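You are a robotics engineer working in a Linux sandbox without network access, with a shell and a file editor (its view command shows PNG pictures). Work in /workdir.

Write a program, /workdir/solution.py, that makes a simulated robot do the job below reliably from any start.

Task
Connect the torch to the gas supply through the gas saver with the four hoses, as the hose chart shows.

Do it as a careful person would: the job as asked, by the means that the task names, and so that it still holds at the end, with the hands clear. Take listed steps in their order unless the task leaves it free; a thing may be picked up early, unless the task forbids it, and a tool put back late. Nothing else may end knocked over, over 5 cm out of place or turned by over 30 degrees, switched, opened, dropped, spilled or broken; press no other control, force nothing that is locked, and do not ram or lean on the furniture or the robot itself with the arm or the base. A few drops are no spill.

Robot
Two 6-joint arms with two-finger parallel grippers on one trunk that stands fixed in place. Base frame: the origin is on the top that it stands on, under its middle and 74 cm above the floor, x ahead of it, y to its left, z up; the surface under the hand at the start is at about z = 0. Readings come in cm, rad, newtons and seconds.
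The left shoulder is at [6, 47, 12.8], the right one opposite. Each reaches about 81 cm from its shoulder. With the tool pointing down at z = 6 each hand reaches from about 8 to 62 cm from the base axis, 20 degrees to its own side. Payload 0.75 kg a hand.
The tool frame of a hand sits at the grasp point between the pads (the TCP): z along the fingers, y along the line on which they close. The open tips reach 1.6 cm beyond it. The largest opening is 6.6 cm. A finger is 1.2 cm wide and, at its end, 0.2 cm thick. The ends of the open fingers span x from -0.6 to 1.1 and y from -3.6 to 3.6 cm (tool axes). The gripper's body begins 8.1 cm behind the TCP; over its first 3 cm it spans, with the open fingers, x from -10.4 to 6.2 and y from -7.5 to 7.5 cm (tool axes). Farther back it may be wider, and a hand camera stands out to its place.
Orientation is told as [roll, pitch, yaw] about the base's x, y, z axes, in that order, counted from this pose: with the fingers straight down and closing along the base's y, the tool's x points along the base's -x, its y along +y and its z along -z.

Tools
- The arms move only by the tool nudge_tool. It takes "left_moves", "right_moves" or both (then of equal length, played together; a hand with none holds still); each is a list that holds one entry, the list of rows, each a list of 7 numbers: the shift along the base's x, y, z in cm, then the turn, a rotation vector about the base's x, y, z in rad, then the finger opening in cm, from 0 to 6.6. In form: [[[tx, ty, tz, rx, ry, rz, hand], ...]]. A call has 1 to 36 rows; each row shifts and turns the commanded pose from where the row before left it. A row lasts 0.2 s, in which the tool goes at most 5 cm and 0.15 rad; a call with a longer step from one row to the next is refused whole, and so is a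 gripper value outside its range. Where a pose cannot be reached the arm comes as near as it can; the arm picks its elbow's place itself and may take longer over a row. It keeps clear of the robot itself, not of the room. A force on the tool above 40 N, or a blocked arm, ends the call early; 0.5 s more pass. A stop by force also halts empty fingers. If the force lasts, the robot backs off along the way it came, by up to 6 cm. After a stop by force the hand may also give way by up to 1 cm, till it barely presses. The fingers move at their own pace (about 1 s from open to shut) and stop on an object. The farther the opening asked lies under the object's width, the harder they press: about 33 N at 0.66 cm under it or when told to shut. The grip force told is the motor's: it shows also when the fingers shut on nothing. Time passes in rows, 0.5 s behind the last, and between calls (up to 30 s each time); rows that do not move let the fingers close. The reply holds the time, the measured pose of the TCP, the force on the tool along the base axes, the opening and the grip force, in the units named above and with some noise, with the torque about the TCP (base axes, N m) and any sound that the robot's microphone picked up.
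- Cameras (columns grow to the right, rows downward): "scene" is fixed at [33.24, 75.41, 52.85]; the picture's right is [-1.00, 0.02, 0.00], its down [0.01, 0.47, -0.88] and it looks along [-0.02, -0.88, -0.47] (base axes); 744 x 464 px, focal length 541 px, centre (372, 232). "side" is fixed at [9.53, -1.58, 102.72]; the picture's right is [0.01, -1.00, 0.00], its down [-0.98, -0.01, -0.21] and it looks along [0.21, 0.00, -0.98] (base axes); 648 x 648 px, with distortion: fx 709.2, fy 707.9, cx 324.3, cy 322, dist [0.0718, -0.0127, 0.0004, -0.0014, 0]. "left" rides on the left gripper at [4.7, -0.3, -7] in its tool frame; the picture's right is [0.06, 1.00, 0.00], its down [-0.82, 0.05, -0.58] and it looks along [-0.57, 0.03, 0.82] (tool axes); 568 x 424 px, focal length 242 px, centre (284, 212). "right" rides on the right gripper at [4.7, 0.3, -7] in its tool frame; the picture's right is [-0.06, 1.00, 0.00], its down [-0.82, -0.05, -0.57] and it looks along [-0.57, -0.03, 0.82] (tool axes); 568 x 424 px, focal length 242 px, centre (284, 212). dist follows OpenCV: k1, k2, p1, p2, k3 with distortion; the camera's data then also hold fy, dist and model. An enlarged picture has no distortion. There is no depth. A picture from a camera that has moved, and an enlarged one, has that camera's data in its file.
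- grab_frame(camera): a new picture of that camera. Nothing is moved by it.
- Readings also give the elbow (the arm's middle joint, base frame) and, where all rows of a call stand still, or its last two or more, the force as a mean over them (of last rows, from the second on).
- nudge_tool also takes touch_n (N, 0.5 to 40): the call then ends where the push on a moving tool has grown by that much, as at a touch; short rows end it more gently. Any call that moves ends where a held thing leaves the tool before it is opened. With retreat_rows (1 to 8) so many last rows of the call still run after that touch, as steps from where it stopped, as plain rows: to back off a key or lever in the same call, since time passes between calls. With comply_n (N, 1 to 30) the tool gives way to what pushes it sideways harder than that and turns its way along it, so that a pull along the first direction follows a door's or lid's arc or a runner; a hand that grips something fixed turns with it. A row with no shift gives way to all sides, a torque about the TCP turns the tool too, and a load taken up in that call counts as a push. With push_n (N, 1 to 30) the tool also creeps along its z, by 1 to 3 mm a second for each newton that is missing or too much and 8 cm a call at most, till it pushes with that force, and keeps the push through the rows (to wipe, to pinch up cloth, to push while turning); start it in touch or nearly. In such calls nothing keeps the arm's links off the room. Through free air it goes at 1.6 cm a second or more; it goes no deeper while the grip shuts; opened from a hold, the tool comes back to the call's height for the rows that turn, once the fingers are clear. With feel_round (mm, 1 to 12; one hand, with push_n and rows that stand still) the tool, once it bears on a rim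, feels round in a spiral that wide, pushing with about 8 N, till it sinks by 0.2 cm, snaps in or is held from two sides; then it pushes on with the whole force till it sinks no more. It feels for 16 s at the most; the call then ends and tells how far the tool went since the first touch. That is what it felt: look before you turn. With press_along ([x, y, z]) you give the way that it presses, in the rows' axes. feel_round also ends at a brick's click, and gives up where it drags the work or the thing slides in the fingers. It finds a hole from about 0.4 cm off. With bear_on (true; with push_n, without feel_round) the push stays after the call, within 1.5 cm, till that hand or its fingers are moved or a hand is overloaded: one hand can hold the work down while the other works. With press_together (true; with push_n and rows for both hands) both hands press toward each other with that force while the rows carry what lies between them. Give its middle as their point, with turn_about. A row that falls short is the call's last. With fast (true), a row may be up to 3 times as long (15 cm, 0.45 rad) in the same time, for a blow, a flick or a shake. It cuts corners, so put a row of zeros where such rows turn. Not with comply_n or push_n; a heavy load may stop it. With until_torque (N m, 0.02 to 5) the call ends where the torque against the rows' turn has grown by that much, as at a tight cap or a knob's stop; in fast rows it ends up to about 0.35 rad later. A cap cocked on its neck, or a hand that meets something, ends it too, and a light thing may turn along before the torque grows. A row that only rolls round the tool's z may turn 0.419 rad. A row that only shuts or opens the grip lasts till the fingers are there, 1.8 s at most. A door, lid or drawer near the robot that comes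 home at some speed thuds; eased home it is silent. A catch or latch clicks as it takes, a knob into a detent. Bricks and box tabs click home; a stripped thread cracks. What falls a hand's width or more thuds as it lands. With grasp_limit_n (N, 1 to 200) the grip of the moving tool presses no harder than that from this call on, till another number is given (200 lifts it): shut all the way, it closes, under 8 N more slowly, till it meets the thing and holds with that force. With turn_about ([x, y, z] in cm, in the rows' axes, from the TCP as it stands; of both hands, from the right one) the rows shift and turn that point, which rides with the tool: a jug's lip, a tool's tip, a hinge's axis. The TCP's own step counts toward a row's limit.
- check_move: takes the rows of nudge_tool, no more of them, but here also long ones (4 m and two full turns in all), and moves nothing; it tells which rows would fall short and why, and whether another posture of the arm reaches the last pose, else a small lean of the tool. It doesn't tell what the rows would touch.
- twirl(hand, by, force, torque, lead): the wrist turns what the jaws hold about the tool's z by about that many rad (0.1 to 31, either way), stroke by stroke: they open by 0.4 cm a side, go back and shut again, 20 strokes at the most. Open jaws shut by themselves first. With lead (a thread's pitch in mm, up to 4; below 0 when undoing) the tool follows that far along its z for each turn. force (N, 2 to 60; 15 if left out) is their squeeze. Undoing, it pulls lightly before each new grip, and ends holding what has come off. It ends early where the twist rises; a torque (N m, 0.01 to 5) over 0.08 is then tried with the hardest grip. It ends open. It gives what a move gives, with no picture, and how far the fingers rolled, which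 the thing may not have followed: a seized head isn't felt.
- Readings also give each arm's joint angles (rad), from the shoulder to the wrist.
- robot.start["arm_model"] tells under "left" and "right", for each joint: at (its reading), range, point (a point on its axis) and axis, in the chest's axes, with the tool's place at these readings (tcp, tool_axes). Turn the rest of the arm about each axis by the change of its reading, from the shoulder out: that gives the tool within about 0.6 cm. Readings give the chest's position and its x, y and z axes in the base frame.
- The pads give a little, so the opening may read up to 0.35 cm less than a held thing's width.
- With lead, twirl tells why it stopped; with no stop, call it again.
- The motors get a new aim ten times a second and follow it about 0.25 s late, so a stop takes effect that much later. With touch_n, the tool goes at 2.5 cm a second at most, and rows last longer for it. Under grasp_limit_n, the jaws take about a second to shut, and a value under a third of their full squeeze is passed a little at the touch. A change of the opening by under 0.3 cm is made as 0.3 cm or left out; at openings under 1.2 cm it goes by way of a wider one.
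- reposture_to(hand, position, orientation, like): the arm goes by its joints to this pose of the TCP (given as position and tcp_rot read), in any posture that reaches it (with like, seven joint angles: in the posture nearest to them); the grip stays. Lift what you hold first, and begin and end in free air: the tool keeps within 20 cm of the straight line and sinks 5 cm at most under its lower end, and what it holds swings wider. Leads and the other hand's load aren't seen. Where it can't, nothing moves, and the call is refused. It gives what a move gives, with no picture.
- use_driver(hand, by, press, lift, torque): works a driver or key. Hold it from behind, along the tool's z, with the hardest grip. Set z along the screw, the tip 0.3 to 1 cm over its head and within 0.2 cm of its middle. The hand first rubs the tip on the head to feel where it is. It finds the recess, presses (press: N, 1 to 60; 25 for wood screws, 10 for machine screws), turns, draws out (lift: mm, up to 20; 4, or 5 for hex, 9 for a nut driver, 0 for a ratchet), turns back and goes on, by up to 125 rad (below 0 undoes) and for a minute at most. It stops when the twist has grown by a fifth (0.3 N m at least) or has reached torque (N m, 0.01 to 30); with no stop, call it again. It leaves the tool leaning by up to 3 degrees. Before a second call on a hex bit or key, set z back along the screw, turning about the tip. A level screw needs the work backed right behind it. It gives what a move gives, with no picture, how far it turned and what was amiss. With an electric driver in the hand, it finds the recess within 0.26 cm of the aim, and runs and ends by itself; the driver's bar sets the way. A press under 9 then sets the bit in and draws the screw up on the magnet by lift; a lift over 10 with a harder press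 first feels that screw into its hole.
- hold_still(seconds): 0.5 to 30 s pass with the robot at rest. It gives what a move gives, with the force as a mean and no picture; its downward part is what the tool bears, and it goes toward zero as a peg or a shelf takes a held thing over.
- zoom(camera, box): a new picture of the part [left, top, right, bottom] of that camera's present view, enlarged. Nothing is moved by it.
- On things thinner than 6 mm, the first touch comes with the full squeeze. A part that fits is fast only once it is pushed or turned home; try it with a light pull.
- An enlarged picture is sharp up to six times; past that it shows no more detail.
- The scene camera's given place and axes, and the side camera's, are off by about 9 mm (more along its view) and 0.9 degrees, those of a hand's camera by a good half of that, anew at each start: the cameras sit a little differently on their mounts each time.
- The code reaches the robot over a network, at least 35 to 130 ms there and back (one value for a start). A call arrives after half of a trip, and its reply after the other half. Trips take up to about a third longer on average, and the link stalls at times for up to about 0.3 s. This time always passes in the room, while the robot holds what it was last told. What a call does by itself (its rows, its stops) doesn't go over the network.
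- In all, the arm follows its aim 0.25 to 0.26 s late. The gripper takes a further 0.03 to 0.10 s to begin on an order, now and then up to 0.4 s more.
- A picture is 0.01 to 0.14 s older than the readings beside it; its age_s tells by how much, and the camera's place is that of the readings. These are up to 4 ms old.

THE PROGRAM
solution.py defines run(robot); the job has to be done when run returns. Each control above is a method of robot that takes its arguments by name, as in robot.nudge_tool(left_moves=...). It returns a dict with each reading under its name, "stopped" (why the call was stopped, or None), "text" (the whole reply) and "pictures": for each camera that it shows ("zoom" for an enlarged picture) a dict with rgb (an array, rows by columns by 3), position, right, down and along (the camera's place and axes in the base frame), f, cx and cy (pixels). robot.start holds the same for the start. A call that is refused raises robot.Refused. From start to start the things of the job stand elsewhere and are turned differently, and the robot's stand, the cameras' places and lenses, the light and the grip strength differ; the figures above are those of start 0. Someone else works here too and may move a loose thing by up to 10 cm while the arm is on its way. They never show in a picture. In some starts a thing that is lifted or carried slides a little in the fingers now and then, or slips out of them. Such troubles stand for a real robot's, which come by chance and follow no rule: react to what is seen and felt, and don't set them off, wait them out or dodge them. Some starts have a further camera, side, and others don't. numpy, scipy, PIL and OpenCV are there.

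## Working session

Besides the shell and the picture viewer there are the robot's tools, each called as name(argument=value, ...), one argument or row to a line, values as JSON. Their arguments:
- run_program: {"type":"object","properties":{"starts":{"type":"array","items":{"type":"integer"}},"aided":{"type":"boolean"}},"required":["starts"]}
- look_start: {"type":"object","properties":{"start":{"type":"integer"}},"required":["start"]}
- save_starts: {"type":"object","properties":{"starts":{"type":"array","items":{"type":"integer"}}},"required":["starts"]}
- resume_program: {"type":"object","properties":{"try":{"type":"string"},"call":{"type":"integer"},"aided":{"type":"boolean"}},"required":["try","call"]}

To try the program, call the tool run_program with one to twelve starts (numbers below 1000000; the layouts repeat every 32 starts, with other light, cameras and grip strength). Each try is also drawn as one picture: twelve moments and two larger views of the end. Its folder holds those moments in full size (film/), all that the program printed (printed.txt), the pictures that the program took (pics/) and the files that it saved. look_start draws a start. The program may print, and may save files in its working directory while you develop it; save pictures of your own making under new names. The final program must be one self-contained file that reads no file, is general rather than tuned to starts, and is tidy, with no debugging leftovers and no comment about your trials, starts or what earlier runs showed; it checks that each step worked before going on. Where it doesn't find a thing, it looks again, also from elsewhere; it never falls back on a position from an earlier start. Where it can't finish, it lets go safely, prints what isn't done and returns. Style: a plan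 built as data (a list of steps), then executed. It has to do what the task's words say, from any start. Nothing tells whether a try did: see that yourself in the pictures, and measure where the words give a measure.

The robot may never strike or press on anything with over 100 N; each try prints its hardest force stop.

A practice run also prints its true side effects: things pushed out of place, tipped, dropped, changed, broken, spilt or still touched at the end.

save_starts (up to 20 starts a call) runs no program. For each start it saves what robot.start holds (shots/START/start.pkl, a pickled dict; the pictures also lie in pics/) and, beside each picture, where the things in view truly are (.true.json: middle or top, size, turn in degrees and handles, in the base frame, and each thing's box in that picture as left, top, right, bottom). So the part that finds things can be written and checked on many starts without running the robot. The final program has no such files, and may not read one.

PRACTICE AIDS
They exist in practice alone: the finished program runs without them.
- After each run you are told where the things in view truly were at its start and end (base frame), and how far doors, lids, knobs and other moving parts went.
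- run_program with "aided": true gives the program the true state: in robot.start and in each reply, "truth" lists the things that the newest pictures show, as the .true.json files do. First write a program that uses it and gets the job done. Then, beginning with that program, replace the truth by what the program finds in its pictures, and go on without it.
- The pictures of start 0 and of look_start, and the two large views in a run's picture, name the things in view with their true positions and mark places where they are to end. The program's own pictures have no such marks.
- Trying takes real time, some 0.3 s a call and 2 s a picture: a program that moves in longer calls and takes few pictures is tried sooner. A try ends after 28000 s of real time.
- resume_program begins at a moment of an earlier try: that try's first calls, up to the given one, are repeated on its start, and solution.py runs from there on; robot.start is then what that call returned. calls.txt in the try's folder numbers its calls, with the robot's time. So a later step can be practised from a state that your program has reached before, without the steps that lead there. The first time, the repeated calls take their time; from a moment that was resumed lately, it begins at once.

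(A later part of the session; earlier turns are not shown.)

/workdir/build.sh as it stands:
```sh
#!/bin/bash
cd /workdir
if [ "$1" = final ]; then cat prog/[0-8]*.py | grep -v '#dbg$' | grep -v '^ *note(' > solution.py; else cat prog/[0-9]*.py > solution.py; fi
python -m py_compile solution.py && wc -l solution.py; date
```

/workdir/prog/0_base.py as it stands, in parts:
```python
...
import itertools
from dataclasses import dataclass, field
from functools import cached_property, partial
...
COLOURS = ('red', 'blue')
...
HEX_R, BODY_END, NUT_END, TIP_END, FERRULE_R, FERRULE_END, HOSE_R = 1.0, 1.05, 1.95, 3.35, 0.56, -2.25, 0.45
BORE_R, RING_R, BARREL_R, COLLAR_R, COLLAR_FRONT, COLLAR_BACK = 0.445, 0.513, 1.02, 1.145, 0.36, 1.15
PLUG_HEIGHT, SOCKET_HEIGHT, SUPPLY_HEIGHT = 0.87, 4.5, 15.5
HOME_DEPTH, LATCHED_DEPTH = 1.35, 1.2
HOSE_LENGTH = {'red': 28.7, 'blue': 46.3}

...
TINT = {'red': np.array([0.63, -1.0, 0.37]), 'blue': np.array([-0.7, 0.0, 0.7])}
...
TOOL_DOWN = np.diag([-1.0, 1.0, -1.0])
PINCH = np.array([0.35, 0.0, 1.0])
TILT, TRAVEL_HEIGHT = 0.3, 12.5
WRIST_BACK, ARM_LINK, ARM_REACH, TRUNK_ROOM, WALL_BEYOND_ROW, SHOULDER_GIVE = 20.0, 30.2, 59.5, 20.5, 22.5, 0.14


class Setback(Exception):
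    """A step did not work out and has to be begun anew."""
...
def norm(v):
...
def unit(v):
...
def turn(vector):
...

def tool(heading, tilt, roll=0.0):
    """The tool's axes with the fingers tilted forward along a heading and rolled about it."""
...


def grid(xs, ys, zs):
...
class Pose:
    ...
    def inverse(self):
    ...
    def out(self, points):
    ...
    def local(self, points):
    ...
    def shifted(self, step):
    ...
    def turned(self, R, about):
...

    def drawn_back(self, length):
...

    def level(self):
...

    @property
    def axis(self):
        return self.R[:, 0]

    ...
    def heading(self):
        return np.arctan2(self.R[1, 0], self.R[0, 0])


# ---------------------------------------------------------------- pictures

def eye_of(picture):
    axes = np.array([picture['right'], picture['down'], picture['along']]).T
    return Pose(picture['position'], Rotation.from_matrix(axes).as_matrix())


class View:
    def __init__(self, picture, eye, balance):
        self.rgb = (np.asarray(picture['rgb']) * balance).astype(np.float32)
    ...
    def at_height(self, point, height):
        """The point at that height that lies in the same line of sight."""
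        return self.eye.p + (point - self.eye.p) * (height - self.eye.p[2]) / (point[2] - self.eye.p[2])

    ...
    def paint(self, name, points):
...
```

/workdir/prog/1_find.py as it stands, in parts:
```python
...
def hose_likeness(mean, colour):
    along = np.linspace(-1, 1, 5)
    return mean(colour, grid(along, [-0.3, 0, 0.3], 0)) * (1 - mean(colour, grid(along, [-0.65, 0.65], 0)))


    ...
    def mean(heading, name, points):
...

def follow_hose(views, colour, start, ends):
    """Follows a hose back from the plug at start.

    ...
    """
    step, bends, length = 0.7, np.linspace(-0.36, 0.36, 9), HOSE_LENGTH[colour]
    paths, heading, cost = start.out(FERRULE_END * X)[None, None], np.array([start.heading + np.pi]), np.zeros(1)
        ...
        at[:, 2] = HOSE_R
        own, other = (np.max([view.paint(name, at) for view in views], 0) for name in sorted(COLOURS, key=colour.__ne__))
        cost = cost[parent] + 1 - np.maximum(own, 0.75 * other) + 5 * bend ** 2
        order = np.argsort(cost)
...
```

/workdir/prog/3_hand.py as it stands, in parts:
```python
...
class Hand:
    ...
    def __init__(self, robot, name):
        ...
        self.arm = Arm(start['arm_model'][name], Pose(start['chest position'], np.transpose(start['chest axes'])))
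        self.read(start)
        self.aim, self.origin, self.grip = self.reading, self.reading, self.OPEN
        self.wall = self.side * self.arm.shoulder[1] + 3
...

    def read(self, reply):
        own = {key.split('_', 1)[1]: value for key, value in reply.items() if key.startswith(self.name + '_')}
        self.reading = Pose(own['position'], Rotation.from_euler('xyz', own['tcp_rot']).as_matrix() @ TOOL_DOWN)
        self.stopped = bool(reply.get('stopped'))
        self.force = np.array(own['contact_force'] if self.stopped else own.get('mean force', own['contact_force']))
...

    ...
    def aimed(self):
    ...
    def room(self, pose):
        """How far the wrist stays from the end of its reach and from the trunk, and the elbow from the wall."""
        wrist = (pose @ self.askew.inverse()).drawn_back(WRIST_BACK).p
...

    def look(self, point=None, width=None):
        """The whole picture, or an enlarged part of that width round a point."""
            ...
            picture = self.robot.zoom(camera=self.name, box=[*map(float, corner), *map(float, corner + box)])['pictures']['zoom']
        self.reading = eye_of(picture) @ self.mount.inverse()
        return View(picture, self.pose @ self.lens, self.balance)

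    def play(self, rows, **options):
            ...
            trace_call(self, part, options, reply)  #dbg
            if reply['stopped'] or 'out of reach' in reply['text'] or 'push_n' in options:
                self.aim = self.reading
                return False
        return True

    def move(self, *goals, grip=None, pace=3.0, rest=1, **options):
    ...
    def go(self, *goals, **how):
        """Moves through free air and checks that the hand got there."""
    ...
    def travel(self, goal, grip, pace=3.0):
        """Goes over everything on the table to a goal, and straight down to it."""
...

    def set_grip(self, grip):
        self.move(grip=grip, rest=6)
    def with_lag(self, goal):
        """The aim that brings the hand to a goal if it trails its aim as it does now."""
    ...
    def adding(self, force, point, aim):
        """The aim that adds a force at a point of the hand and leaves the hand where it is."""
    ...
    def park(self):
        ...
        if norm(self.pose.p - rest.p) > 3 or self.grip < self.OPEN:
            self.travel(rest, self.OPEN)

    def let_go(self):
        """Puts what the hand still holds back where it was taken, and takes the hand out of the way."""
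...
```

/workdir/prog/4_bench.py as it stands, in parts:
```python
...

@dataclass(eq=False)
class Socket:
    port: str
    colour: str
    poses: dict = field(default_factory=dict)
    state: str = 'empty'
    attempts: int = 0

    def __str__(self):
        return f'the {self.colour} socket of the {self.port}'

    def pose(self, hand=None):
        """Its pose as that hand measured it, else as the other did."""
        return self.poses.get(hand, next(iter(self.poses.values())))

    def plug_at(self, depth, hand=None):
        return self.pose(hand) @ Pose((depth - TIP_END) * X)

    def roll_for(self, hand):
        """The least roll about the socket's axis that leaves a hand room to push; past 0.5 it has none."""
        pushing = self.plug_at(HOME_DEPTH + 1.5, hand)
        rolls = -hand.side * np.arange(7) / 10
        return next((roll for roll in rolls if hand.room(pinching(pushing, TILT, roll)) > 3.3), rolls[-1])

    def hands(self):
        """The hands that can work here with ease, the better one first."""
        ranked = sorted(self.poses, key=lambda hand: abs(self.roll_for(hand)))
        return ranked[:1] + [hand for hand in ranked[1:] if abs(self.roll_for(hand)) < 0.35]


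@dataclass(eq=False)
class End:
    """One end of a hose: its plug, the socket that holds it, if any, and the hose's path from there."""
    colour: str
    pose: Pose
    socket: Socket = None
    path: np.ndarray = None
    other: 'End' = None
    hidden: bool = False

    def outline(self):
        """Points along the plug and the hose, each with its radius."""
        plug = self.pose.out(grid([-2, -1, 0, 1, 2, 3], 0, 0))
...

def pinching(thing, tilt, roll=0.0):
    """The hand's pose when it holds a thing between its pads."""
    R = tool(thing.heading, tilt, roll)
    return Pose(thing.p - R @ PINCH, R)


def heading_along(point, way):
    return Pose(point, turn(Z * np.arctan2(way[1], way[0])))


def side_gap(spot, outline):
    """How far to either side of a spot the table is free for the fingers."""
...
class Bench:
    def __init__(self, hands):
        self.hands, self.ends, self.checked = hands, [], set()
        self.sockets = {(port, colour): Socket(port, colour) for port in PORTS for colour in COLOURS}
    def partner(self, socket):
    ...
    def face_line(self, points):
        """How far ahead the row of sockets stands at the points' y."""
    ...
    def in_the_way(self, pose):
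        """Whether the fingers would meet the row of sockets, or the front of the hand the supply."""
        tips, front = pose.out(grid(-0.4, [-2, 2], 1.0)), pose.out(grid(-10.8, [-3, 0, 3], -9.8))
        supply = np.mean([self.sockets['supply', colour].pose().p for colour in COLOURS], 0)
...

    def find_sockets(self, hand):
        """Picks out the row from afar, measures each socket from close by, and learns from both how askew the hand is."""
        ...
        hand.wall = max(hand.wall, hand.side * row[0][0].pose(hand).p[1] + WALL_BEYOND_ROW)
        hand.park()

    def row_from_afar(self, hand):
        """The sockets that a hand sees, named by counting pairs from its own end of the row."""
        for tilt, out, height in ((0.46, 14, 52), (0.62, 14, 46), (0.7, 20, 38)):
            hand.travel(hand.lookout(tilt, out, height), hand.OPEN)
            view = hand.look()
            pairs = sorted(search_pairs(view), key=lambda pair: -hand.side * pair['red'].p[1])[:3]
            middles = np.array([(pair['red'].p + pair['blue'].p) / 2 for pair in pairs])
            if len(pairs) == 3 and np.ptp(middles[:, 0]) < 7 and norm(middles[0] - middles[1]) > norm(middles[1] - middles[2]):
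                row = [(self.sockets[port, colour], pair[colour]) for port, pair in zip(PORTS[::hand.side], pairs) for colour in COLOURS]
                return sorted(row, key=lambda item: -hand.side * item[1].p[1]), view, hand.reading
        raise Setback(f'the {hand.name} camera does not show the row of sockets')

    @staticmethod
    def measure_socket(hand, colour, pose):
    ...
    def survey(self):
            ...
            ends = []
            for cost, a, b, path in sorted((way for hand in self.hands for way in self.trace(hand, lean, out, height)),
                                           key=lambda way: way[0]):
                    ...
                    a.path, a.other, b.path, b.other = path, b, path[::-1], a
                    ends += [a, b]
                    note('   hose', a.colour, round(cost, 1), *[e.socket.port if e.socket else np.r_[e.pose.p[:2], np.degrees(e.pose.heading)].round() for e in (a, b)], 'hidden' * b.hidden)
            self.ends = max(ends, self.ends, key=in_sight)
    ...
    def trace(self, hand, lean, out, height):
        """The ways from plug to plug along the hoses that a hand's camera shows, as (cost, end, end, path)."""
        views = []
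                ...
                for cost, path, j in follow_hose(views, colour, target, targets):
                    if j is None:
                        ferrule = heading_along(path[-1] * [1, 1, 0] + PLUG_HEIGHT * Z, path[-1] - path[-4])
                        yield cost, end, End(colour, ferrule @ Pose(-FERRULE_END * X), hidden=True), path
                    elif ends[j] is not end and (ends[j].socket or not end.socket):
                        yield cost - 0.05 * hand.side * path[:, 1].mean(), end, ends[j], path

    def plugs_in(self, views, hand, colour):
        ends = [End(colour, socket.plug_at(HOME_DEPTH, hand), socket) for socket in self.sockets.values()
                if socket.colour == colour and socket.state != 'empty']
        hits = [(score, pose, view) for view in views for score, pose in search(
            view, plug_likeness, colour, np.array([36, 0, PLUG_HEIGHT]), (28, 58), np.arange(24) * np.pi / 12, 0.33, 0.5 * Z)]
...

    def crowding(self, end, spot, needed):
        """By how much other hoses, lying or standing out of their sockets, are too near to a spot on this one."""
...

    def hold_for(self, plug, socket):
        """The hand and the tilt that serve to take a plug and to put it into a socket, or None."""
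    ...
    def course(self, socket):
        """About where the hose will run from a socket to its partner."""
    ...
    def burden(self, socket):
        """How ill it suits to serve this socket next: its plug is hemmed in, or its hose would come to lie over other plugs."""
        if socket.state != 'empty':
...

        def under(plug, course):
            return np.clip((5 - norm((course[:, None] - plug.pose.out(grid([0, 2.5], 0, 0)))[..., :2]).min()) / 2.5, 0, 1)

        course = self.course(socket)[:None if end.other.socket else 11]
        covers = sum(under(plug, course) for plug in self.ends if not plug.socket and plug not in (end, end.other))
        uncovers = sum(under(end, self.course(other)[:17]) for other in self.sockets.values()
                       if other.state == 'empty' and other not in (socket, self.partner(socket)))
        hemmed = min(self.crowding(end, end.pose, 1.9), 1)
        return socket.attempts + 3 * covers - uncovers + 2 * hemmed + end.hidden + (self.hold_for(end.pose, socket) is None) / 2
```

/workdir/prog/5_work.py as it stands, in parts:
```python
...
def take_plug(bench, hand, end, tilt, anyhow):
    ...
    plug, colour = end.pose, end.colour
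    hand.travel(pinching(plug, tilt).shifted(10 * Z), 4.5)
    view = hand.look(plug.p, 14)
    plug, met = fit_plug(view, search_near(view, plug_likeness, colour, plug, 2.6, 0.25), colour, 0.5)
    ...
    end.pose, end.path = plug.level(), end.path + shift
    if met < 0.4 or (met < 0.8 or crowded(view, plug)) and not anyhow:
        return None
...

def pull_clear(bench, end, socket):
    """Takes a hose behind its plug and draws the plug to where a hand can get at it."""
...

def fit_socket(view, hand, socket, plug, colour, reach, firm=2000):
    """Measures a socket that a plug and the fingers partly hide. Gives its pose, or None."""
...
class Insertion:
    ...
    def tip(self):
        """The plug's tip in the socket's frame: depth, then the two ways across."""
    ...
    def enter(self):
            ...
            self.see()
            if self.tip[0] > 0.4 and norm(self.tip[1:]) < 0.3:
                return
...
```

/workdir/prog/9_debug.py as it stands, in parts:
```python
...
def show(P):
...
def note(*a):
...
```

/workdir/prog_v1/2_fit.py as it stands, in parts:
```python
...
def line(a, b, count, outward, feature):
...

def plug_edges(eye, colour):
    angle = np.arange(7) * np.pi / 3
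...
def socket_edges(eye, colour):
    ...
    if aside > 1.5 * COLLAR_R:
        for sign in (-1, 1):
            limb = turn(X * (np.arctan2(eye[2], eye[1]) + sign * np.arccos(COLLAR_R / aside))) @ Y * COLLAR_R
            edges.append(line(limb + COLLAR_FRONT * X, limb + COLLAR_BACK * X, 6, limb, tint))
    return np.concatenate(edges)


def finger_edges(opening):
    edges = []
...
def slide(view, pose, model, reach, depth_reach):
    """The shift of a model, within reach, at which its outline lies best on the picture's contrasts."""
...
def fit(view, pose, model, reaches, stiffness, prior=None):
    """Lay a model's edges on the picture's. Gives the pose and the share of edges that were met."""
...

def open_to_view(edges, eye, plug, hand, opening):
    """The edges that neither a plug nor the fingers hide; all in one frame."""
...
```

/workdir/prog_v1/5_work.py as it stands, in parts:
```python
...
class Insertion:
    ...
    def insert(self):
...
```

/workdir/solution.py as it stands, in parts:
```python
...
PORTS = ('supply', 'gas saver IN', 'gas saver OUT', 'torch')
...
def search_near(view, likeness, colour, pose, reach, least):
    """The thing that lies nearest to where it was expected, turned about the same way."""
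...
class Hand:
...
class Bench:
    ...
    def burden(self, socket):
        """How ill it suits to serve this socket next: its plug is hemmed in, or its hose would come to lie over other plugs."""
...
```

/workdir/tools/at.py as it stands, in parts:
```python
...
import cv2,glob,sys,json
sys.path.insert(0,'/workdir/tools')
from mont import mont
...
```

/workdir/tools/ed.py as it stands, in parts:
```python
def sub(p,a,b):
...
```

```bash
cd /workdir; rm -rf prog_v2; cp -r prog prog_v2; cat > /tmp/e1.py <<'E'
import sys; sys.path.insert(0,'/workdir/tools')
from ed import sub, between
# --- base
sub('0_base.py','''        """The point at that height that lies in the same line of sight."""
        return self.eye.p + (point - self.eye.p) * (height - self.eye.p[2]) / (point[2] - self.eye.p[2])''',
'''        """The point at that height that lies in the same line of sight."""
        return self.eye.p + (point - self.eye.p) * (height - self.eye.p[2]) / (point[..., 2:] - self.eye.p[2])''')
sub('0_base.py','''WRIST_BACK, ARM_LINK, ARM_REACH, TRUNK_ROOM, WALL_BEYOND_ROW, SHOULDER_GIVE = 20.0, 30.2, 59.5, 20.5, 22.5, 0.14
''','''WRIST_BACK, ARM_LINK, ARM_REACH, TRUNK_ROOM, WALL_BEYOND_ROW = 20.0, 30.2, 59.5, 20.5, 22.5
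WRIST_ROLL, SHOULDER_GIVE = 2.8, 0.14
''')
sub('0_base.py','''def tool(heading''','''def distances(points, others):
    """How far each point lies from the nearest of the others, seen from above."""
    return norm(points[:, None, :2] - others[:, :2]).min(1, initial=99.0)


def tool(heading''')
# --- find
sub('1_find.py','''    along = np.linspace(-1, 1, 5)
    return mean(colour, grid(along, [-0.3, 0, 0.3], 0)) * (1 - mean(colour, grid(along, [-0.65, 0.65], 0)))''',
'''    """A piece of hose with room for a finger on either side."""
    along = np.linspace(-1, 1, 5)
    beside = sum(mean(name, grid(along, [-1.6, -1.25, -0.9, 0.9, 1.25, 1.6], 0)) for name in COLOURS)
    return mean(colour, grid(along, [-0.3, 0, 0.3], 0)) * np.clip(1 - 2 * beside, 0, 1)''')
sub('1_find.py','''        own, other = (np.max([view.paint(name, at) for view in views], 0) for name in sorted(COLOURS, key=colour.__ne__))
''','''        own, other = hose_paints(views, colour, at)
''')
sub('1_find.py','''def follow_hose(''','''def hose_paints(views, colour, points):
    """How well points show a hose's own colour, and how well the other colour."""
    return [np.max([view.paint(name, points) for view in views], 0) for name in sorted(COLOURS, key=colour.__ne__)]


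def follow_hose(''')
sub('1_find.py',"step, bends, length = 0.7,","step, bends, length = HOSE_STEP,")
sub('0_base.py',"HOSE_LENGTH = {'red': 28.7, 'blue': 46.3}","HOSE_LENGTH, HOSE_STEP = {'red': 28.7, 'blue': 46.3}, 0.7")
# --- fit
sub('2_fit.py','''def plug_edges(''','''def flanks(eye, radius, start, end, count, feature):
    """The two outlines of a round rod that lies along x."""
    toward, spread = np.arctan2(eye[2], eye[1]), np.arccos(radius / norm(eye[1:]))
    limbs = [turn(X * (toward + sign * spread)) @ Y * radius for sign in (-1, 1)]
    return np.concatenate([line(limb + start * X, limb + end * X, count, limb, feature) for limb in limbs])


def hose_edges(eye, colour):
    return flanks(eye, HOSE_R, -1.3, 1.3, 14, TINT[colour])


def plug_edges(''')
between('2_fit.py','''        for sign in (-1, 1):
            limb = turn''','''    return np.concatenate(edges)


def finger''','''        edges.append(flanks(eye, COLLAR_R, COLLAR_FRONT, COLLAR_BACK, 6, tint))
''')
sub('2_fit.py','''def open_to_view(''','''def fit_hose(view, pose, colour, reach, depth_reach):
    """Measures a piece of hose; its width in the picture tells how high it is."""
    model = partial(hose_edges, colour=colour)
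    seed = slide(view, pose, model, reach, depth_reach)
    seed = seed.shifted(-pose.local(view.at_height(seed.p, pose.p[2]))[0] * pose.axis)
    piece, met = fit(view, seed, model, (8, 5, 3, 3), (30, 0, 0, 100, 10, 1))
    note('   hose fit', show(piece), met)
    if met < 0.5:
        raise Setback(f'the {colour} hose is not clear to see')
    return piece.level()


def open_to_view(''')
# --- hand
sub('3_hand.py','''        self.read(start)
        self.aim,''','''        self.offset = np.zeros(3)
        self.read(start)
        self.aim,''')
sub('3_hand.py','''        self.reading = Pose(own['position'], Rotation.from_euler('xyz', own['tcp_rot']).as_matrix() @ TOOL_DOWN)
''','''        axes = Rotation.from_euler('xyz', own['tcp_rot']).as_matrix() @ TOOL_DOWN
        self.reading = Pose(self.offset + own['position'], axes)
''')
sub('3_hand.py','''    @property
    def pose(self):''','''    def correct(self, step):
        """Adds a step to this hand's readings from now on."""
        self.offset += step
        self.arm.points += step
        self.wall += self.side * step[1]
        self.reading, self.aim = self.reading.shifted(step), self.aim.shifted(step)

    @property
    def pose(self):''')
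between('3_hand.py','''        """How far the wrist stays''','''    def look(''','''        """How far the wrist stays from the ends of its reach and roll and from the trunk, and the elbow from the wall."""
        wrist = (pose @ self.askew.inverse()).drawn_back(WRIST_BACK).p
        arm, elbow = wrist - self.arm.shoulder, self.arm.elbow(wrist + max(0, TRAVEL_HEIGHT - pose.p[2]) * Z)
        roll = np.arctan2(-pose.R[0, 1], pose.R[1, 1]) - np.arctan2(arm[1], arm[0])
        return min(ARM_REACH - norm(arm), 20 * (WRIST_ROLL - abs(roll)), norm((wrist - self.offset)[:2]) - TRUNK_ROOM,
                   3 * (self.wall - self.side * elbow[1]))

''')
sub('3_hand.py',"self.reading = eye_of(picture) @ self.mount.inverse()","self.reading = eye_of(picture).shifted(self.offset) @ self.mount.inverse()")
sub('3_hand.py','''            if reply['stopped'] or 'out of reach' in reply['text'] or 'push_n' in options:
                self.aim = self.reading
                return False
''','''            if self.stopped or 'out of reach' in reply['text']:
                self.aim = self.reading
                return False
            if 'push_n' in options:
                self.aim = self.adding(-self.force, self.reading.p, self.reading)
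''')
sub('3_hand.py','''    def set_grip(''','''    def hover(self, thing, tilt):
        """Goes to where the camera shows a thing that is to be taken, and the hose behind it."""
        grasp = pinching(thing, tilt)
        self.travel(grasp.shifted(10 * Z - np.clip(self.room(grasp), 0, 2.5) * thing.level().axis), 4.5)

    def set_grip(''')
sub('3_hand.py','''            self.travel(rest, self.OPEN)

''','''            self.move(self.aimed.shifted(max(0, TRAVEL_HEIGHT - self.aimed.p[2]) * Z), rest=0)
            self.move(rest, grip=self.OPEN)
            self.aim = self.reading
            if self.stopped or norm(self.pose.p - rest.p) > 2:
                self.go(rest)

''')
sub('4_bench.py','''def pinching(thing, tilt, roll=0.0):
    """The hand's pose when it holds a thing between its pads."""
    R = tool(thing.heading, tilt, roll)
    return Pose(thing.p - R @ PINCH, R)


def heading_along(point, way):
    return Pose(point, turn(Z * np.arctan2(way[1], way[0])))


''','')
sub('0_base.py','''        return np.arctan2(self.R[1, 0], self.R[0, 0])
''','''        return np.arctan2(self.R[1, 0], self.R[0, 0])


def heading_along(point, way):
    return Pose(point, turn(Z * np.arctan2(way[1], way[0])))


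def pinching(thing, tilt, roll=0.0):
    """The hand's pose when it holds a thing between its pads."""
    R = tool(thing.heading, tilt, roll)
    return Pose(thing.p - R @ PINCH, R)
''')
E
python /tmp/e1.py; sed -n '/def park/,/def let_go/p' prog/3_hand.py
```

```text
    def park(self):
        rest = self.lookout(0.1, out=30.0, height=50.0, ahead=27.0)
        if norm(self.pose.p - rest.p) > 3 or self.grip < self.OPEN:
            self.move(self.aimed.shifted(max(0, TRAVEL_HEIGHT - self.aimed.p[2]) * Z), rest=0)
            self.move(rest, grip=self.OPEN)
            self.aim = self.reading
            if self.stopped or norm(self.pose.p - rest.p) > 2:
                self.go(rest)

    def let_go(self):
```

```bash
cd /workdir; cat > /tmp/e2.py <<'E'
import sys; sys.path.insert(0,'/workdir/tools')
from ed import sub, between
between('3_hand.py','''            self.move(self.aimed.shifted(max(0, TRAVEL_HEIGHT - self.aimed.p[2]) * Z), rest=0)''','''    def let_go''','''            self.travel(rest, self.OPEN)
            self.aim = self.reading

''')
B='4_bench.py'
sub(B,'''    path: np.ndarray = None
''','''    path: np.ndarray = None
    covered: np.ndarray = None
''')
sub(B,'''    """One end of a hose: its plug, the socket that holds it, if any, and the hose's path from there."""''',
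'''    """One end of a hose: its plug, the socket that holds it, the hose's path and where another hose lies over it."""''')
between(B,'''        """Points along the plug and the hose, each with its radius."""''','''def side_gap''','''        """Points along the plug and the hose, each with the radius that the tapering fingers must keep from it."""
        plug = np.c_[self.pose.out(grid(np.arange(-2, 4), 0, 0)), [FERRULE_R, HEX_R, HEX_R, HEX_R, HEX_R, HOSE_R]]
        return np.r_[plug, np.c_[self.path, HOSE_R + 0.35 * np.maximum(self.path[:, 2] - 1, 0)]]

    def lies_under(self, other):
        """Whether the first part of this hose lies under the first part of another."""
        return ((distances(self.covered, self.path[:20]) < 1) & (distances(self.covered, other.path[:24]) < 1.5)).any()


def held_up(view, path, ends):
    """A path that was traced on the table, at about the height at which the sockets at its ends hold the hose."""
    along = HOSE_STEP * np.arange(len(path))[:, None]
    share = sum(np.exp(-(length / 16) ** 2) for length, end in zip((along, along[::-1]), ends) if end.socket)
    return view.at_height(path, HOSE_R + (SOCKET_HEIGHT - HOSE_R) * np.minimum(share, 1))


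''')
sub(B,"self.hands, self.ends, self.checked = hands, [], set()","self.hands, self.ends, self.checked, self.tugged = hands, [], set(), np.zeros((0, 3))")
sub(B,'''"""Whether the fingers would meet the row of sockets, or the front of the hand the supply."""''','''"""Whether the fingers would meet the row of sockets, or the body of the hand the supply."""''')
between(B,'''        tips, front = pose.out''','''    def find_sockets''','''        tips, body = pose.out(grid(-0.4, [-2, 2], 1.0)), pose.out(grid([-10.8, 7], [-3, 0, 3], -9.8))
        ahead, aside, _ = (body - np.mean([self.sockets['supply', colour].pose().p for colour in COLOURS], 0)).T
        at_supply = (np.abs(aside) < 8.5) & (ahead > 1.0) & (body[:, 2] < SUPPLY_HEIGHT + 0.5)
        return (tips[:, 0] > self.face_line(tips) - 0.6).any() or at_supply.any()

''')
sub(B,'''        hand.park()

    def row_from_afar''','''        hand.park()
        self.reconcile()

    def reconcile(self):
        """Makes the two hands agree on the places of the sockets that both have measured."""
        left, right = self.hands
        gaps = [socket.poses[left].p - socket.poses[right].p for socket in self.sockets.values() if len(socket.poses) == 2]
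        for hand in self.hands if gaps else ():
            step = -hand.side * np.mean(gaps, 0) * [0.5, 0.5, 0]
            hand.correct(step)
            for socket in self.sockets.values():
                if hand in socket.poses:
                    socket.poses[hand] = socket.poses[hand].shifted(step)

    def row_from_afar''')
between(B,'''            for cost, a, b, path in sorted(''','''                    ends += [a, b]''','''            ways = [way for hand in self.hands for way in self.trace(hand, lean, out, height)]
            for cost, a, b, path, covered in sorted(ways, key=lambda way: way[0]):
                alike = [end for end in ends if end.colour == a.colour]
                taken = any(norm(end.pose.p - new.pose.p) < 2.5 for end in alike for new in (a, b))
                shared = max(((distances(path, end.path) < 1.5).mean() for end in alike), default=0)
                if len(alike) < 4 and not taken and shared < (0.45 if b.hidden else 0.8):
                    a.path, a.covered, a.other, b.path, b.covered, b.other = path, covered, b, path[::-1], covered, a
''')
sub(B,"'hidden' * b.hidden)","'hidden' * b.hidden, 'covered', covered[:, :2].round().tolist())")
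sub(B,'''as (cost, end, end, path)."""''','''as (cost, end, end, path, covered points)."""''')
between(B,'''                    if j is None:
                        ferrule''','''    def plugs_in''','''                    if j is None:
                        ferrule = heading_along(path[-1] * [1, 1, 0] + PLUG_HEIGHT * Z, path[-1] - path[-4])
                        far = End(colour, ferrule @ Pose(-FERRULE_END * X), hidden=True)
                    else:
                        far, cost = ends[j], cost - 0.05 * hand.side * path[:, 1].mean()
                    if far is not end and (far.socket or far.hidden or not end.socket):
                        own, other = hose_paints(views, colour, path)
                        yield cost, end, far, held_up(views[1], path, (end, far)), path[other > own + 0.3]

''')
between(B,'''    def crowding(''','''    def hold_for''','''    def crowding(self, end, spot, needed, above=0.0):
        """By how much other hoses and the plugs in the sockets are too near to a spot on this hose."""
        hoses = [other.outline() for other in self.ends if other not in (end, end.other)]
        plugs = [np.c_[socket.pose().out(grid(-np.arange(10), 0, 0)), np.linspace(2.7, 1.3, 10)]
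                 for socket in self.sockets.values() if socket.state != 'empty']
        outline = np.concatenate([np.zeros((0, 4)), *hoses, *plugs])
        return max(0, needed - side_gap(spot, outline[outline[:, 2] > above]))

''')
between(B,'''        def under(plug, course):''',None,'''        def under(plug, course):
            return np.clip((5 - distances(plug.pose.out(grid([0, 2.5], 0, 0)), course).min()) / 2.5, 0, 1)

        loose = [plug for plug in self.ends if not plug.socket and plug not in (end, end.other)]
        covers = sum(under(plug, self.course(socket)[:None if end.other.socket else 11]) for plug in loose)
        uncovers = sum(under(end, self.course(other)[:17]) for other in self.sockets.values()
                       if other.state == 'empty' and other not in (socket, self.partner(socket)))
        hemmed, buried = min(self.crowding(end, end.pose, 1.9), 1), any(end.lies_under(plug) for plug in loose)
        awkward = end.hidden + (self.hold_for(end.pose, socket) is None) / 2
        note('      burden', socket, covers, uncovers, hemmed, buried, awkward) if 0 else None  #dbg
        return socket.attempts + 3 * covers - uncovers + 2 * hemmed + 1.5 * buried + awkward
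''')
sub(B,'''its plug is hemmed in, or its hose would come to lie over other plugs."""''','''its plug is hard to get at, or its hose would cover other plugs."""''')
W='5_work.py'
sub(W,'''    hand.travel(pinching(plug, tilt).shifted(10 * Z), 4.5)
''','''    hand.hover(plug, tilt)
''')
sub(W,'''    if met < 0.4 or (met''','''    if met < 0.4 or abs(plug.axis[2]) > 0.28 or (met''')
sub(W,"if self.tip[0] > 0.4 and norm(self.tip[1:]) < 0.3:","if self.tip[0] > 0.2 and norm(self.tip[1:]) < 0.6 * self.tip[0]:")
between(W,'def pull_clear(','def fit_socket(','''@dataclass
class Tug:
    """A hand's hold on a hose, at the k-th point of its path, and how it turns and shifts that spot."""
    cost: float
    hand: Hand
    tilt: float
    k: int
    spot: Pose
    angle: float = 0.0
    shift: np.ndarray = None

    def moved(self, pose):
        return pose.turned(turn(Z * self.angle), self.spot.p).shifted(self.shift)


def hose_holds(bench, end, places, sign):
    """The ways to take a hose at some places of its path, facing its plug or, with sign -1, facing away from it."""
    for k in places:
        spot = heading_along(end.path[k], sign * (end.path[k - 2] - end.path[k + 2]))
        cost = 3 * bench.crowding(end, spot, 1.8) + 0.03 * k + 1.5 * (norm(bench.tugged - spot.p) < 2).sum()
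        for hand, tilt in itertools.product(bench.hands, (0.3, 0.45, 0.15, 0.0, -0.2, -0.35)):
            grasp = pinching(spot, tilt)
            if abs(spot.heading) < 1.9 and hand.room(grasp) > 0.5 and not bench.in_the_way(grasp):
                yield Tug(cost + abs(tilt - TILT) - 0.1 * min(hand.room(grasp), 5), hand, tilt, k, spot)


def tugs(bench, end, socket):
    """The tugs that would bring a plug elsewhere: carrying it by the hose close behind it, or dragging it from afar."""
    path, near_row = end.path, bench.in_the_way(pinching(end.pose.shifted(3 * X), TILT))
    shifts = [length * turn(Z * np.pi * k / 6) @ X for length in (4.5, 7, 10, 13) for k in range(12)]
    for places, sign in itertools.product(np.split(np.arange(2, len(path) - 18), [5, 15, 25]), (1, -1)):
        hold = min(hose_holds(bench, end, places, sign), key=lambda tug: tug.cost, default=None)
        if hold is None:
            continue
        spot, carried = hold.spot, hold.k < 7
        for angle, shift in itertools.product({0, carried * -np.clip(end.pose.heading, -1.4, 1.4)}, shifts):
            tug, backward = replace(hold, angle=angle, shift=shift), -sign * unit(shift) @ spot.axis > 0.7
            grasp = tug.moved(pinching(spot, tug.tilt))
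            if tug.hand.room(grasp) < 0.5 or bench.in_the_way(grasp.shifted(2 * X)):
                continue
            if not (backward or carried and (not near_row or unit(shift)[0] < -0.7)):
                continue
            j = int(norm(shift) / HOSE_STEP) - 3
            plug = tug.moved(end.pose) if carried else heading_along(path[j], path[j - 2] - path[j + 2])
            plug = plug.shifted((PLUG_HEIGHT - plug.p[2]) * Z)
            taut = norm(spot.p + shift - path[-1]) > max(0.8 * HOSE_STEP * (len(path) - tug.k), norm(spot.p - path[-1]))
            unserved = any(bench.hold_for(plug.shifted(step * X), socket) is None for step in (-1, 1.5))
            brushing = max(bench.crowding(end, spot.shifted(share * shift), 0.8, above=1.8) for share in (0.3, 0.6, 1))
            tug.cost += (10 * taut + 4 * unserved + 3 * brushing + bench.crowding(end, plug, 3.5) + 0.08 * norm(shift)
                         + abs(plug.heading) + (norm(bench.tugged - spot.p - shift) < 2).sum() - carried)
            yield tug


def pull_clear(bench, end, socket):
    """Takes a hose and draws its plug to where a hand can get at it."""
    tug = min(tugs(bench, end, socket), key=lambda tug: tug.cost, default=None)
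    if tug is None:
        raise Setback(f'no hand gets at the {end.colour} hose')
    hand, tilt, spot, colour = tug.hand, tug.tilt, tug.spot, end.colour
    note('   tug', hand.name, tug.k, show(spot), tilt, tug.angle, tug.shift, tug.cost)
    bench.tugged = np.r_[bench.tugged, [spot.p, spot.p + tug.shift]]
    hand.hover(spot, tilt)
    view = hand.look(spot.p, 10)
    spot = fit_hose(view, search_near(view, hose_likeness, colour, spot, 2.4, 0.4), colour, 0.4, 4.0)
    hand.go(hand.with_lag(pinching(spot, tilt).shifted(3 * Z)), grip=2.6)
    tug.spot = spot = fit_hose(hand.look(spot.p, 6), spot, colour, 0.6, 1.0)
    hand.move(hand.with_lag(pinching(spot, tilt).shifted(-0.4 * Z)), pace=0.5, touch_n=6)
    hand.origin = hand.aimed
    hand.set_grip(0)
    note('   hose grip', hand.opening, hand.pose.local(spot.p))
    if not 0.3 < hand.opening < 0.95:
        raise Setback(f'the fingers did not close on the {colour} hose alone')
    lifted = hand.pose.shifted(1.6 * Z)
    hand.move(lifted, pace=1.0)
    hand.move(tug.moved(lifted), pace=0.5, touch_n=15)
    note('   tugged', hand.pose.p - lifted.p, hand.force)
    hand.move(hand.aimed.shifted(-(0.9 + spot.p[2]) * Z), pace=0.5, touch_n=8)
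    hand.set_grip(2.6)


''')
sub('0_base.py','import dataclass, field','import dataclass, field, replace')
E
python /tmp/e2.py; sed -i "/note('      burden'/d" prog/4_bench.py; ./build.sh; python -m pyflakes solution.py 2>&1 | head
```

```text
1395 solution.py
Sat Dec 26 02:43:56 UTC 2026
python3.13: No module named pyflakes
```

```bash
cd /workdir; cat > tools/t6.py <<'E'
import sys,pickle,time,os
os.chdir('/tmp'); sys.path.insert(0,'/workdir')
from solution import *
class R: start=pickle.load(open('/workdir/shots/8/start.pkl','rb'))
b=Bench([Hand(R,n) for n in('left','right')])
ys=dict(zip([(p,c) for p,cs in zip(PORTS,['br','rb','br','rb']) for c in ({'b':'blue','r':'red'}[k] for k in cs)],[29.5,23.5,9,3,-7,-13,-27.5,-32.5]))
for k,s in b.sockets.items():
    for h in b.hands:
        if h.side*ys[k]>-10: s.poses[h]=Pose([43.7,ys[k]+h.side,4.5])
b.reconcile(); print([s.pose().p[1] for s in b.sockets.values()])
from scipy.interpolate import splprep,splev
def hose(colour,pts,sa=None,sb=None):
    t,_=splprep(np.array(pts,float).T,s=0); P=np.array(splev(np.linspace(0,1,400),t)).T
    s=np.r_[0,np.cumsum(norm(np.diff(P,axis=0)))]; q=np.arange(0,s[-1],.7); path=np.c_[np.interp(q,s,P[:,0]),np.interp(q,s,P[:,1]),0*q+.45]
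    ends=[End(colour,heading_along(p[0]*[1,1,0]+.87*Z,p[0]-p[2])@Pose(-FERRULE_END*X),k and b.sockets[k,colour]) for p,k in((path,sa),(path[::-1],sb))]
    class V:
        def at_height(p,h): return p*[1,1,0]+h*Z
    path=held_up(V,path,ends)
    for e,o,p in((ends[0],ends[1],path),(ends[1],ends[0],path[::-1])):
        e.other,e.path,e.covered=o,p,path[:0]
        if e.socket: e.socket.state='home'
    b.ends+=ends; print(colour,len(path)*.7); return ends
hose('red',[(39.5,9),(33,9.5),(29,16),(33,23),(39.5,23.5)],'gas saver IN','supply')
e=hose('blue',[(41.5,5.5),(35,11),(28,17),(22,25),(28,30),(39.5,29.5)],None,'supply')[0]
s=b.sockets['gas saver IN','blue']
def best(e,s):
    t=time.time(); T=sorted(tugs(b,e,s),key=lambda t:t.cost); print(len(T),time.time()-t)
    for t in T[:3]+[t for t in T if t.k>=7][:2]: print(t.hand.name,t.k,show(t.spot),t.tilt,round(t.angle,2),t.shift,round(t.cost,2))
    b.tugged=np.r_[b.tugged,[T[0].spot.p,T[0].spot.p+T[0].shift]]
for _ in range(3): best(e,s)
print([round(float(b.burden(s)),1) for s in b.sockets.values()])
b.ends=[]
for s in b.sockets.values(): s.state='empty'
e=hose('red',[(17,17),(21,13),(28,10),(34,9),(39.5,9)],None,'gas saver IN')[0]; print(show(e.pose)); best(e,b.sockets['supply','red'])
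E
python tools/t6.py
```

```text
[np.float64(23.5), np.float64(29.5), np.float64(9.0), np.float64(3.0), np.float64(-13.0), np.float64(-7.0), np.float64(-27.5), np.float64(-32.5)]
red 30.099999999999998
blue 49.0
62 0.6026749610900879
left 2 [40.43  6.4   0.45] [  0.   0. -40.] 0.3 0.7 [-6.06 -3.5   0.  ] 4.51
left 2 [40.43  6.4   0.45] [  0.   0. -40.] 0.3 0.7 [-8.66 -5.    0.  ] 4.75
left 2 [40.43  6.4   0.45] [  0.   0. -40.] 0.3 0.7 [-11.26  -6.5    0.  ] 4.99
left 40 [21.99 24.93  1.26] [ 0.   0.  83.7] 0.3 0 [ 6.5  11.26  0.  ] 5.03
left 40 [21.99 24.93  1.26] [ 0.   0.  83.7] 0.3 0 [5.   8.66 0.  ] 6.0
62 0.5852642059326172
left 40 [21.99 24.93  1.26] [ 0.   0.  83.7] 0.3 0 [ 6.5  11.26  0.  ] 5.03
left 40 [21.99 24.93  1.26] [ 0.   0.  83.7] 0.3 0 [5.   8.66 0.  ] 6.0
left 2 [40.43  6.4   0.45] [  0.   0. -40.] 0.3 0.7 [-8.66 -5.    0.  ] 6.25
left 40 [21.99 24.93  1.26] [ 0.   0.  83.7] 0.3 0 [ 6.5  11.26  0.  ] 5.03
left 40 [21.99 24.93  1.26] [ 0.   0.  83.7] 0.3 0 [5.   8.66 0.  ] 6.0
63 0.5837070941925049
left 43 [22.87 26.81  1.56] [ 0.   0.  51.6] 0.3 0 [11.26  6.5   0.  ] 5.12
left 43 [22.87 26.81  1.56] [ 0.   0.  51.6] 0.3 0 [ 6.5  11.26  0.  ] 5.12
left 43 [22.87 26.81  1.56] [ 0.   0.  51.6] 0.3 0 [8.66 5.   0.  ] 6.09
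left 43 [22.87 26.81  1.56] [ 0.   0.  51.6] 0.3 0 [11.26  6.5   0.  ] 5.12
left 43 [22.87 26.81  1.56] [ 0.   0.  51.6] 0.3 0 [ 6.5  11.26  0.  ] 5.12
[-5.0, -5.0, -5.0, 0.5, 20.0, 20.0, 20.0, 20.0]
red 25.2
[15.67 18.82  0.87] [  0.    0.  126.1]
83 0.18002963066101074
left 2 [17.83 15.87  0.95] [  0.    0.  -50.9] 0.3 -1.4 [4.5 0.  0. ] -0.28
left 2 [17.83 15.87  0.95] [  0.    0.  -50.9] 0.3 -1.4 [3.9  2.25 0.  ] -0.28
left 2 [17.83 15.87  0.95] [  0.    0.  -50.9] 0.3 -1.4 [2.25 3.9  0.  ] -0.28
left 7 [20.35 13.46  1.35] [  0.    0.  -36.9] 0.3 0 [4.5 0.  0. ] 6.54
left 7 [20.35 13.46  1.35] [  0.    0.  -36.9] 0.3 0 [ 2.25 -3.9   0.  ] 6.54
```

```bash
cd /workdir; cat > /tmp/e3.py <<'E'
import sys; sys.path.insert(0,'/workdir/tools')
from ed import sub, between
W='5_work.py'
sub(W,"-sign * unit(shift) @ spot.axis > 0.7","unit(shift) @ unit(spot.p - end.pose.p) > 0.7")
sub(W,"j = int(norm(shift) / HOSE_STEP) - 3","j = max(2, int(shift @ unit(spot.p - end.pose.p) / HOSE_STEP) - 4)")
E
python /tmp/e3.py; ./build.sh; python tools/t6.py | tail -n +4
```

```text
1395 solution.py
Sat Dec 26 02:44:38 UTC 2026
62 0.5814437866210938
left 2 [40.43  6.4   0.45] [  0.   0. -40.] 0.3 0.7 [-6.06 -3.5   0.  ] 4.51
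left 2 [40.43  6.4   0.45] [  0.   0. -40.] 0.3 0.7 [-8.66 -5.    0.  ] 4.75
left 2 [40.43  6.4   0.45] [  0.   0. -40.] 0.3 0.7 [-11.26  -6.5    0.  ] 4.99
left 29 [26.06 18.68  0.64] [  0.    0.  -42.2] 0.3 0 [-4.5  0.   0. ] 8.93
left 40 [21.99 24.93  1.26] [ 0.   0.  83.7] 0.3 0 [0.  4.5 0. ] 9.26
62 0.5753254890441895
left 2 [40.43  6.4   0.45] [  0.   0. -40.] 0.3 0.7 [-8.66 -5.    0.  ] 6.25
left 2 [40.43  6.4   0.45] [  0.   0. -40.] 0.3 0.7 [-11.26  -6.5    0.  ] 6.49
left 2 [40.43  6.4   0.45] [  0.   0. -40.] 0.3 0 [-3.9  -2.25  0.  ] 6.51
left 29 [26.06 18.68  0.64] [  0.    0.  -42.2] 0.3 0 [-4.5  0.   0. ] 8.93
left 40 [21.99 24.93  1.26] [ 0.   0.  83.7] 0.3 0 [0.  4.5 0. ] 9.26
62 0.562445878982544
left 2 [40.43  6.4   0.45] [  0.   0. -40.] 0.3 0.7 [-11.26  -6.5    0.  ] 7.99
left 2 [40.43  6.4   0.45] [  0.   0. -40.] 0.3 0 [-3.9  -2.25  0.  ] 8.01
left 2 [40.43  6.4   0.45] [  0.   0. -40.] 0.3 0.7 [-3.9  -2.25  0.  ] 8.2
left 29 [26.06 18.68  0.64] [  0.    0.  -42.2] 0.3 0 [-4.5  0.   0. ] 8.93
left 40 [21.99 24.93  1.26] [ 0.   0.  83.7] 0.3 0 [0.  4.5 0. ] 9.26
[-5.0, -5.0, -5.0, 0.5, 20.0, 20.0, 20.0, 20.0]
red 25.2
[15.67 18.82  0.87] [  0.    0.  126.1]
79 0.1824054718017578
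left 2 [17.83 15.87  0.95] [  0.    0.  -50.9] 0.3 -1.4 [4.5 0.  0. ] -0.28
left 2 [17.83 15.87  0.95] [  0.    0.  -50.9] 0.3 -1.4 [3.9  2.25 0.  ] -0.28
left 2 [17.83 15.87  0.95] [  0.    0.  -50.9] 0.3 -1.4 [2.25 3.9  0.  ] -0.28
left 7 [20.35 13.46  1.35] [  0.    0.  -36.9] 0.3 0 [ 2.25 -3.9   0.  ] 6.49
left 7 [20.35 13.46  1.35] [  0.    0.  -36.9] 0.3 0 [ 3.9  -2.25  0.  ] 6.49
```

```bash
cd /workdir; sed -i 's/1.5 \* (norm(bench.tugged - spot.p) < 2)/2.5 * (norm(bench.tugged - spot.p) < 2)/; s/max(0.8 \* HOSE_STEP/max(0.85 * HOSE_STEP/' prog/5_work.py; ./build.sh
```

```text
1395 solution.py
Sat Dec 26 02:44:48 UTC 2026
```

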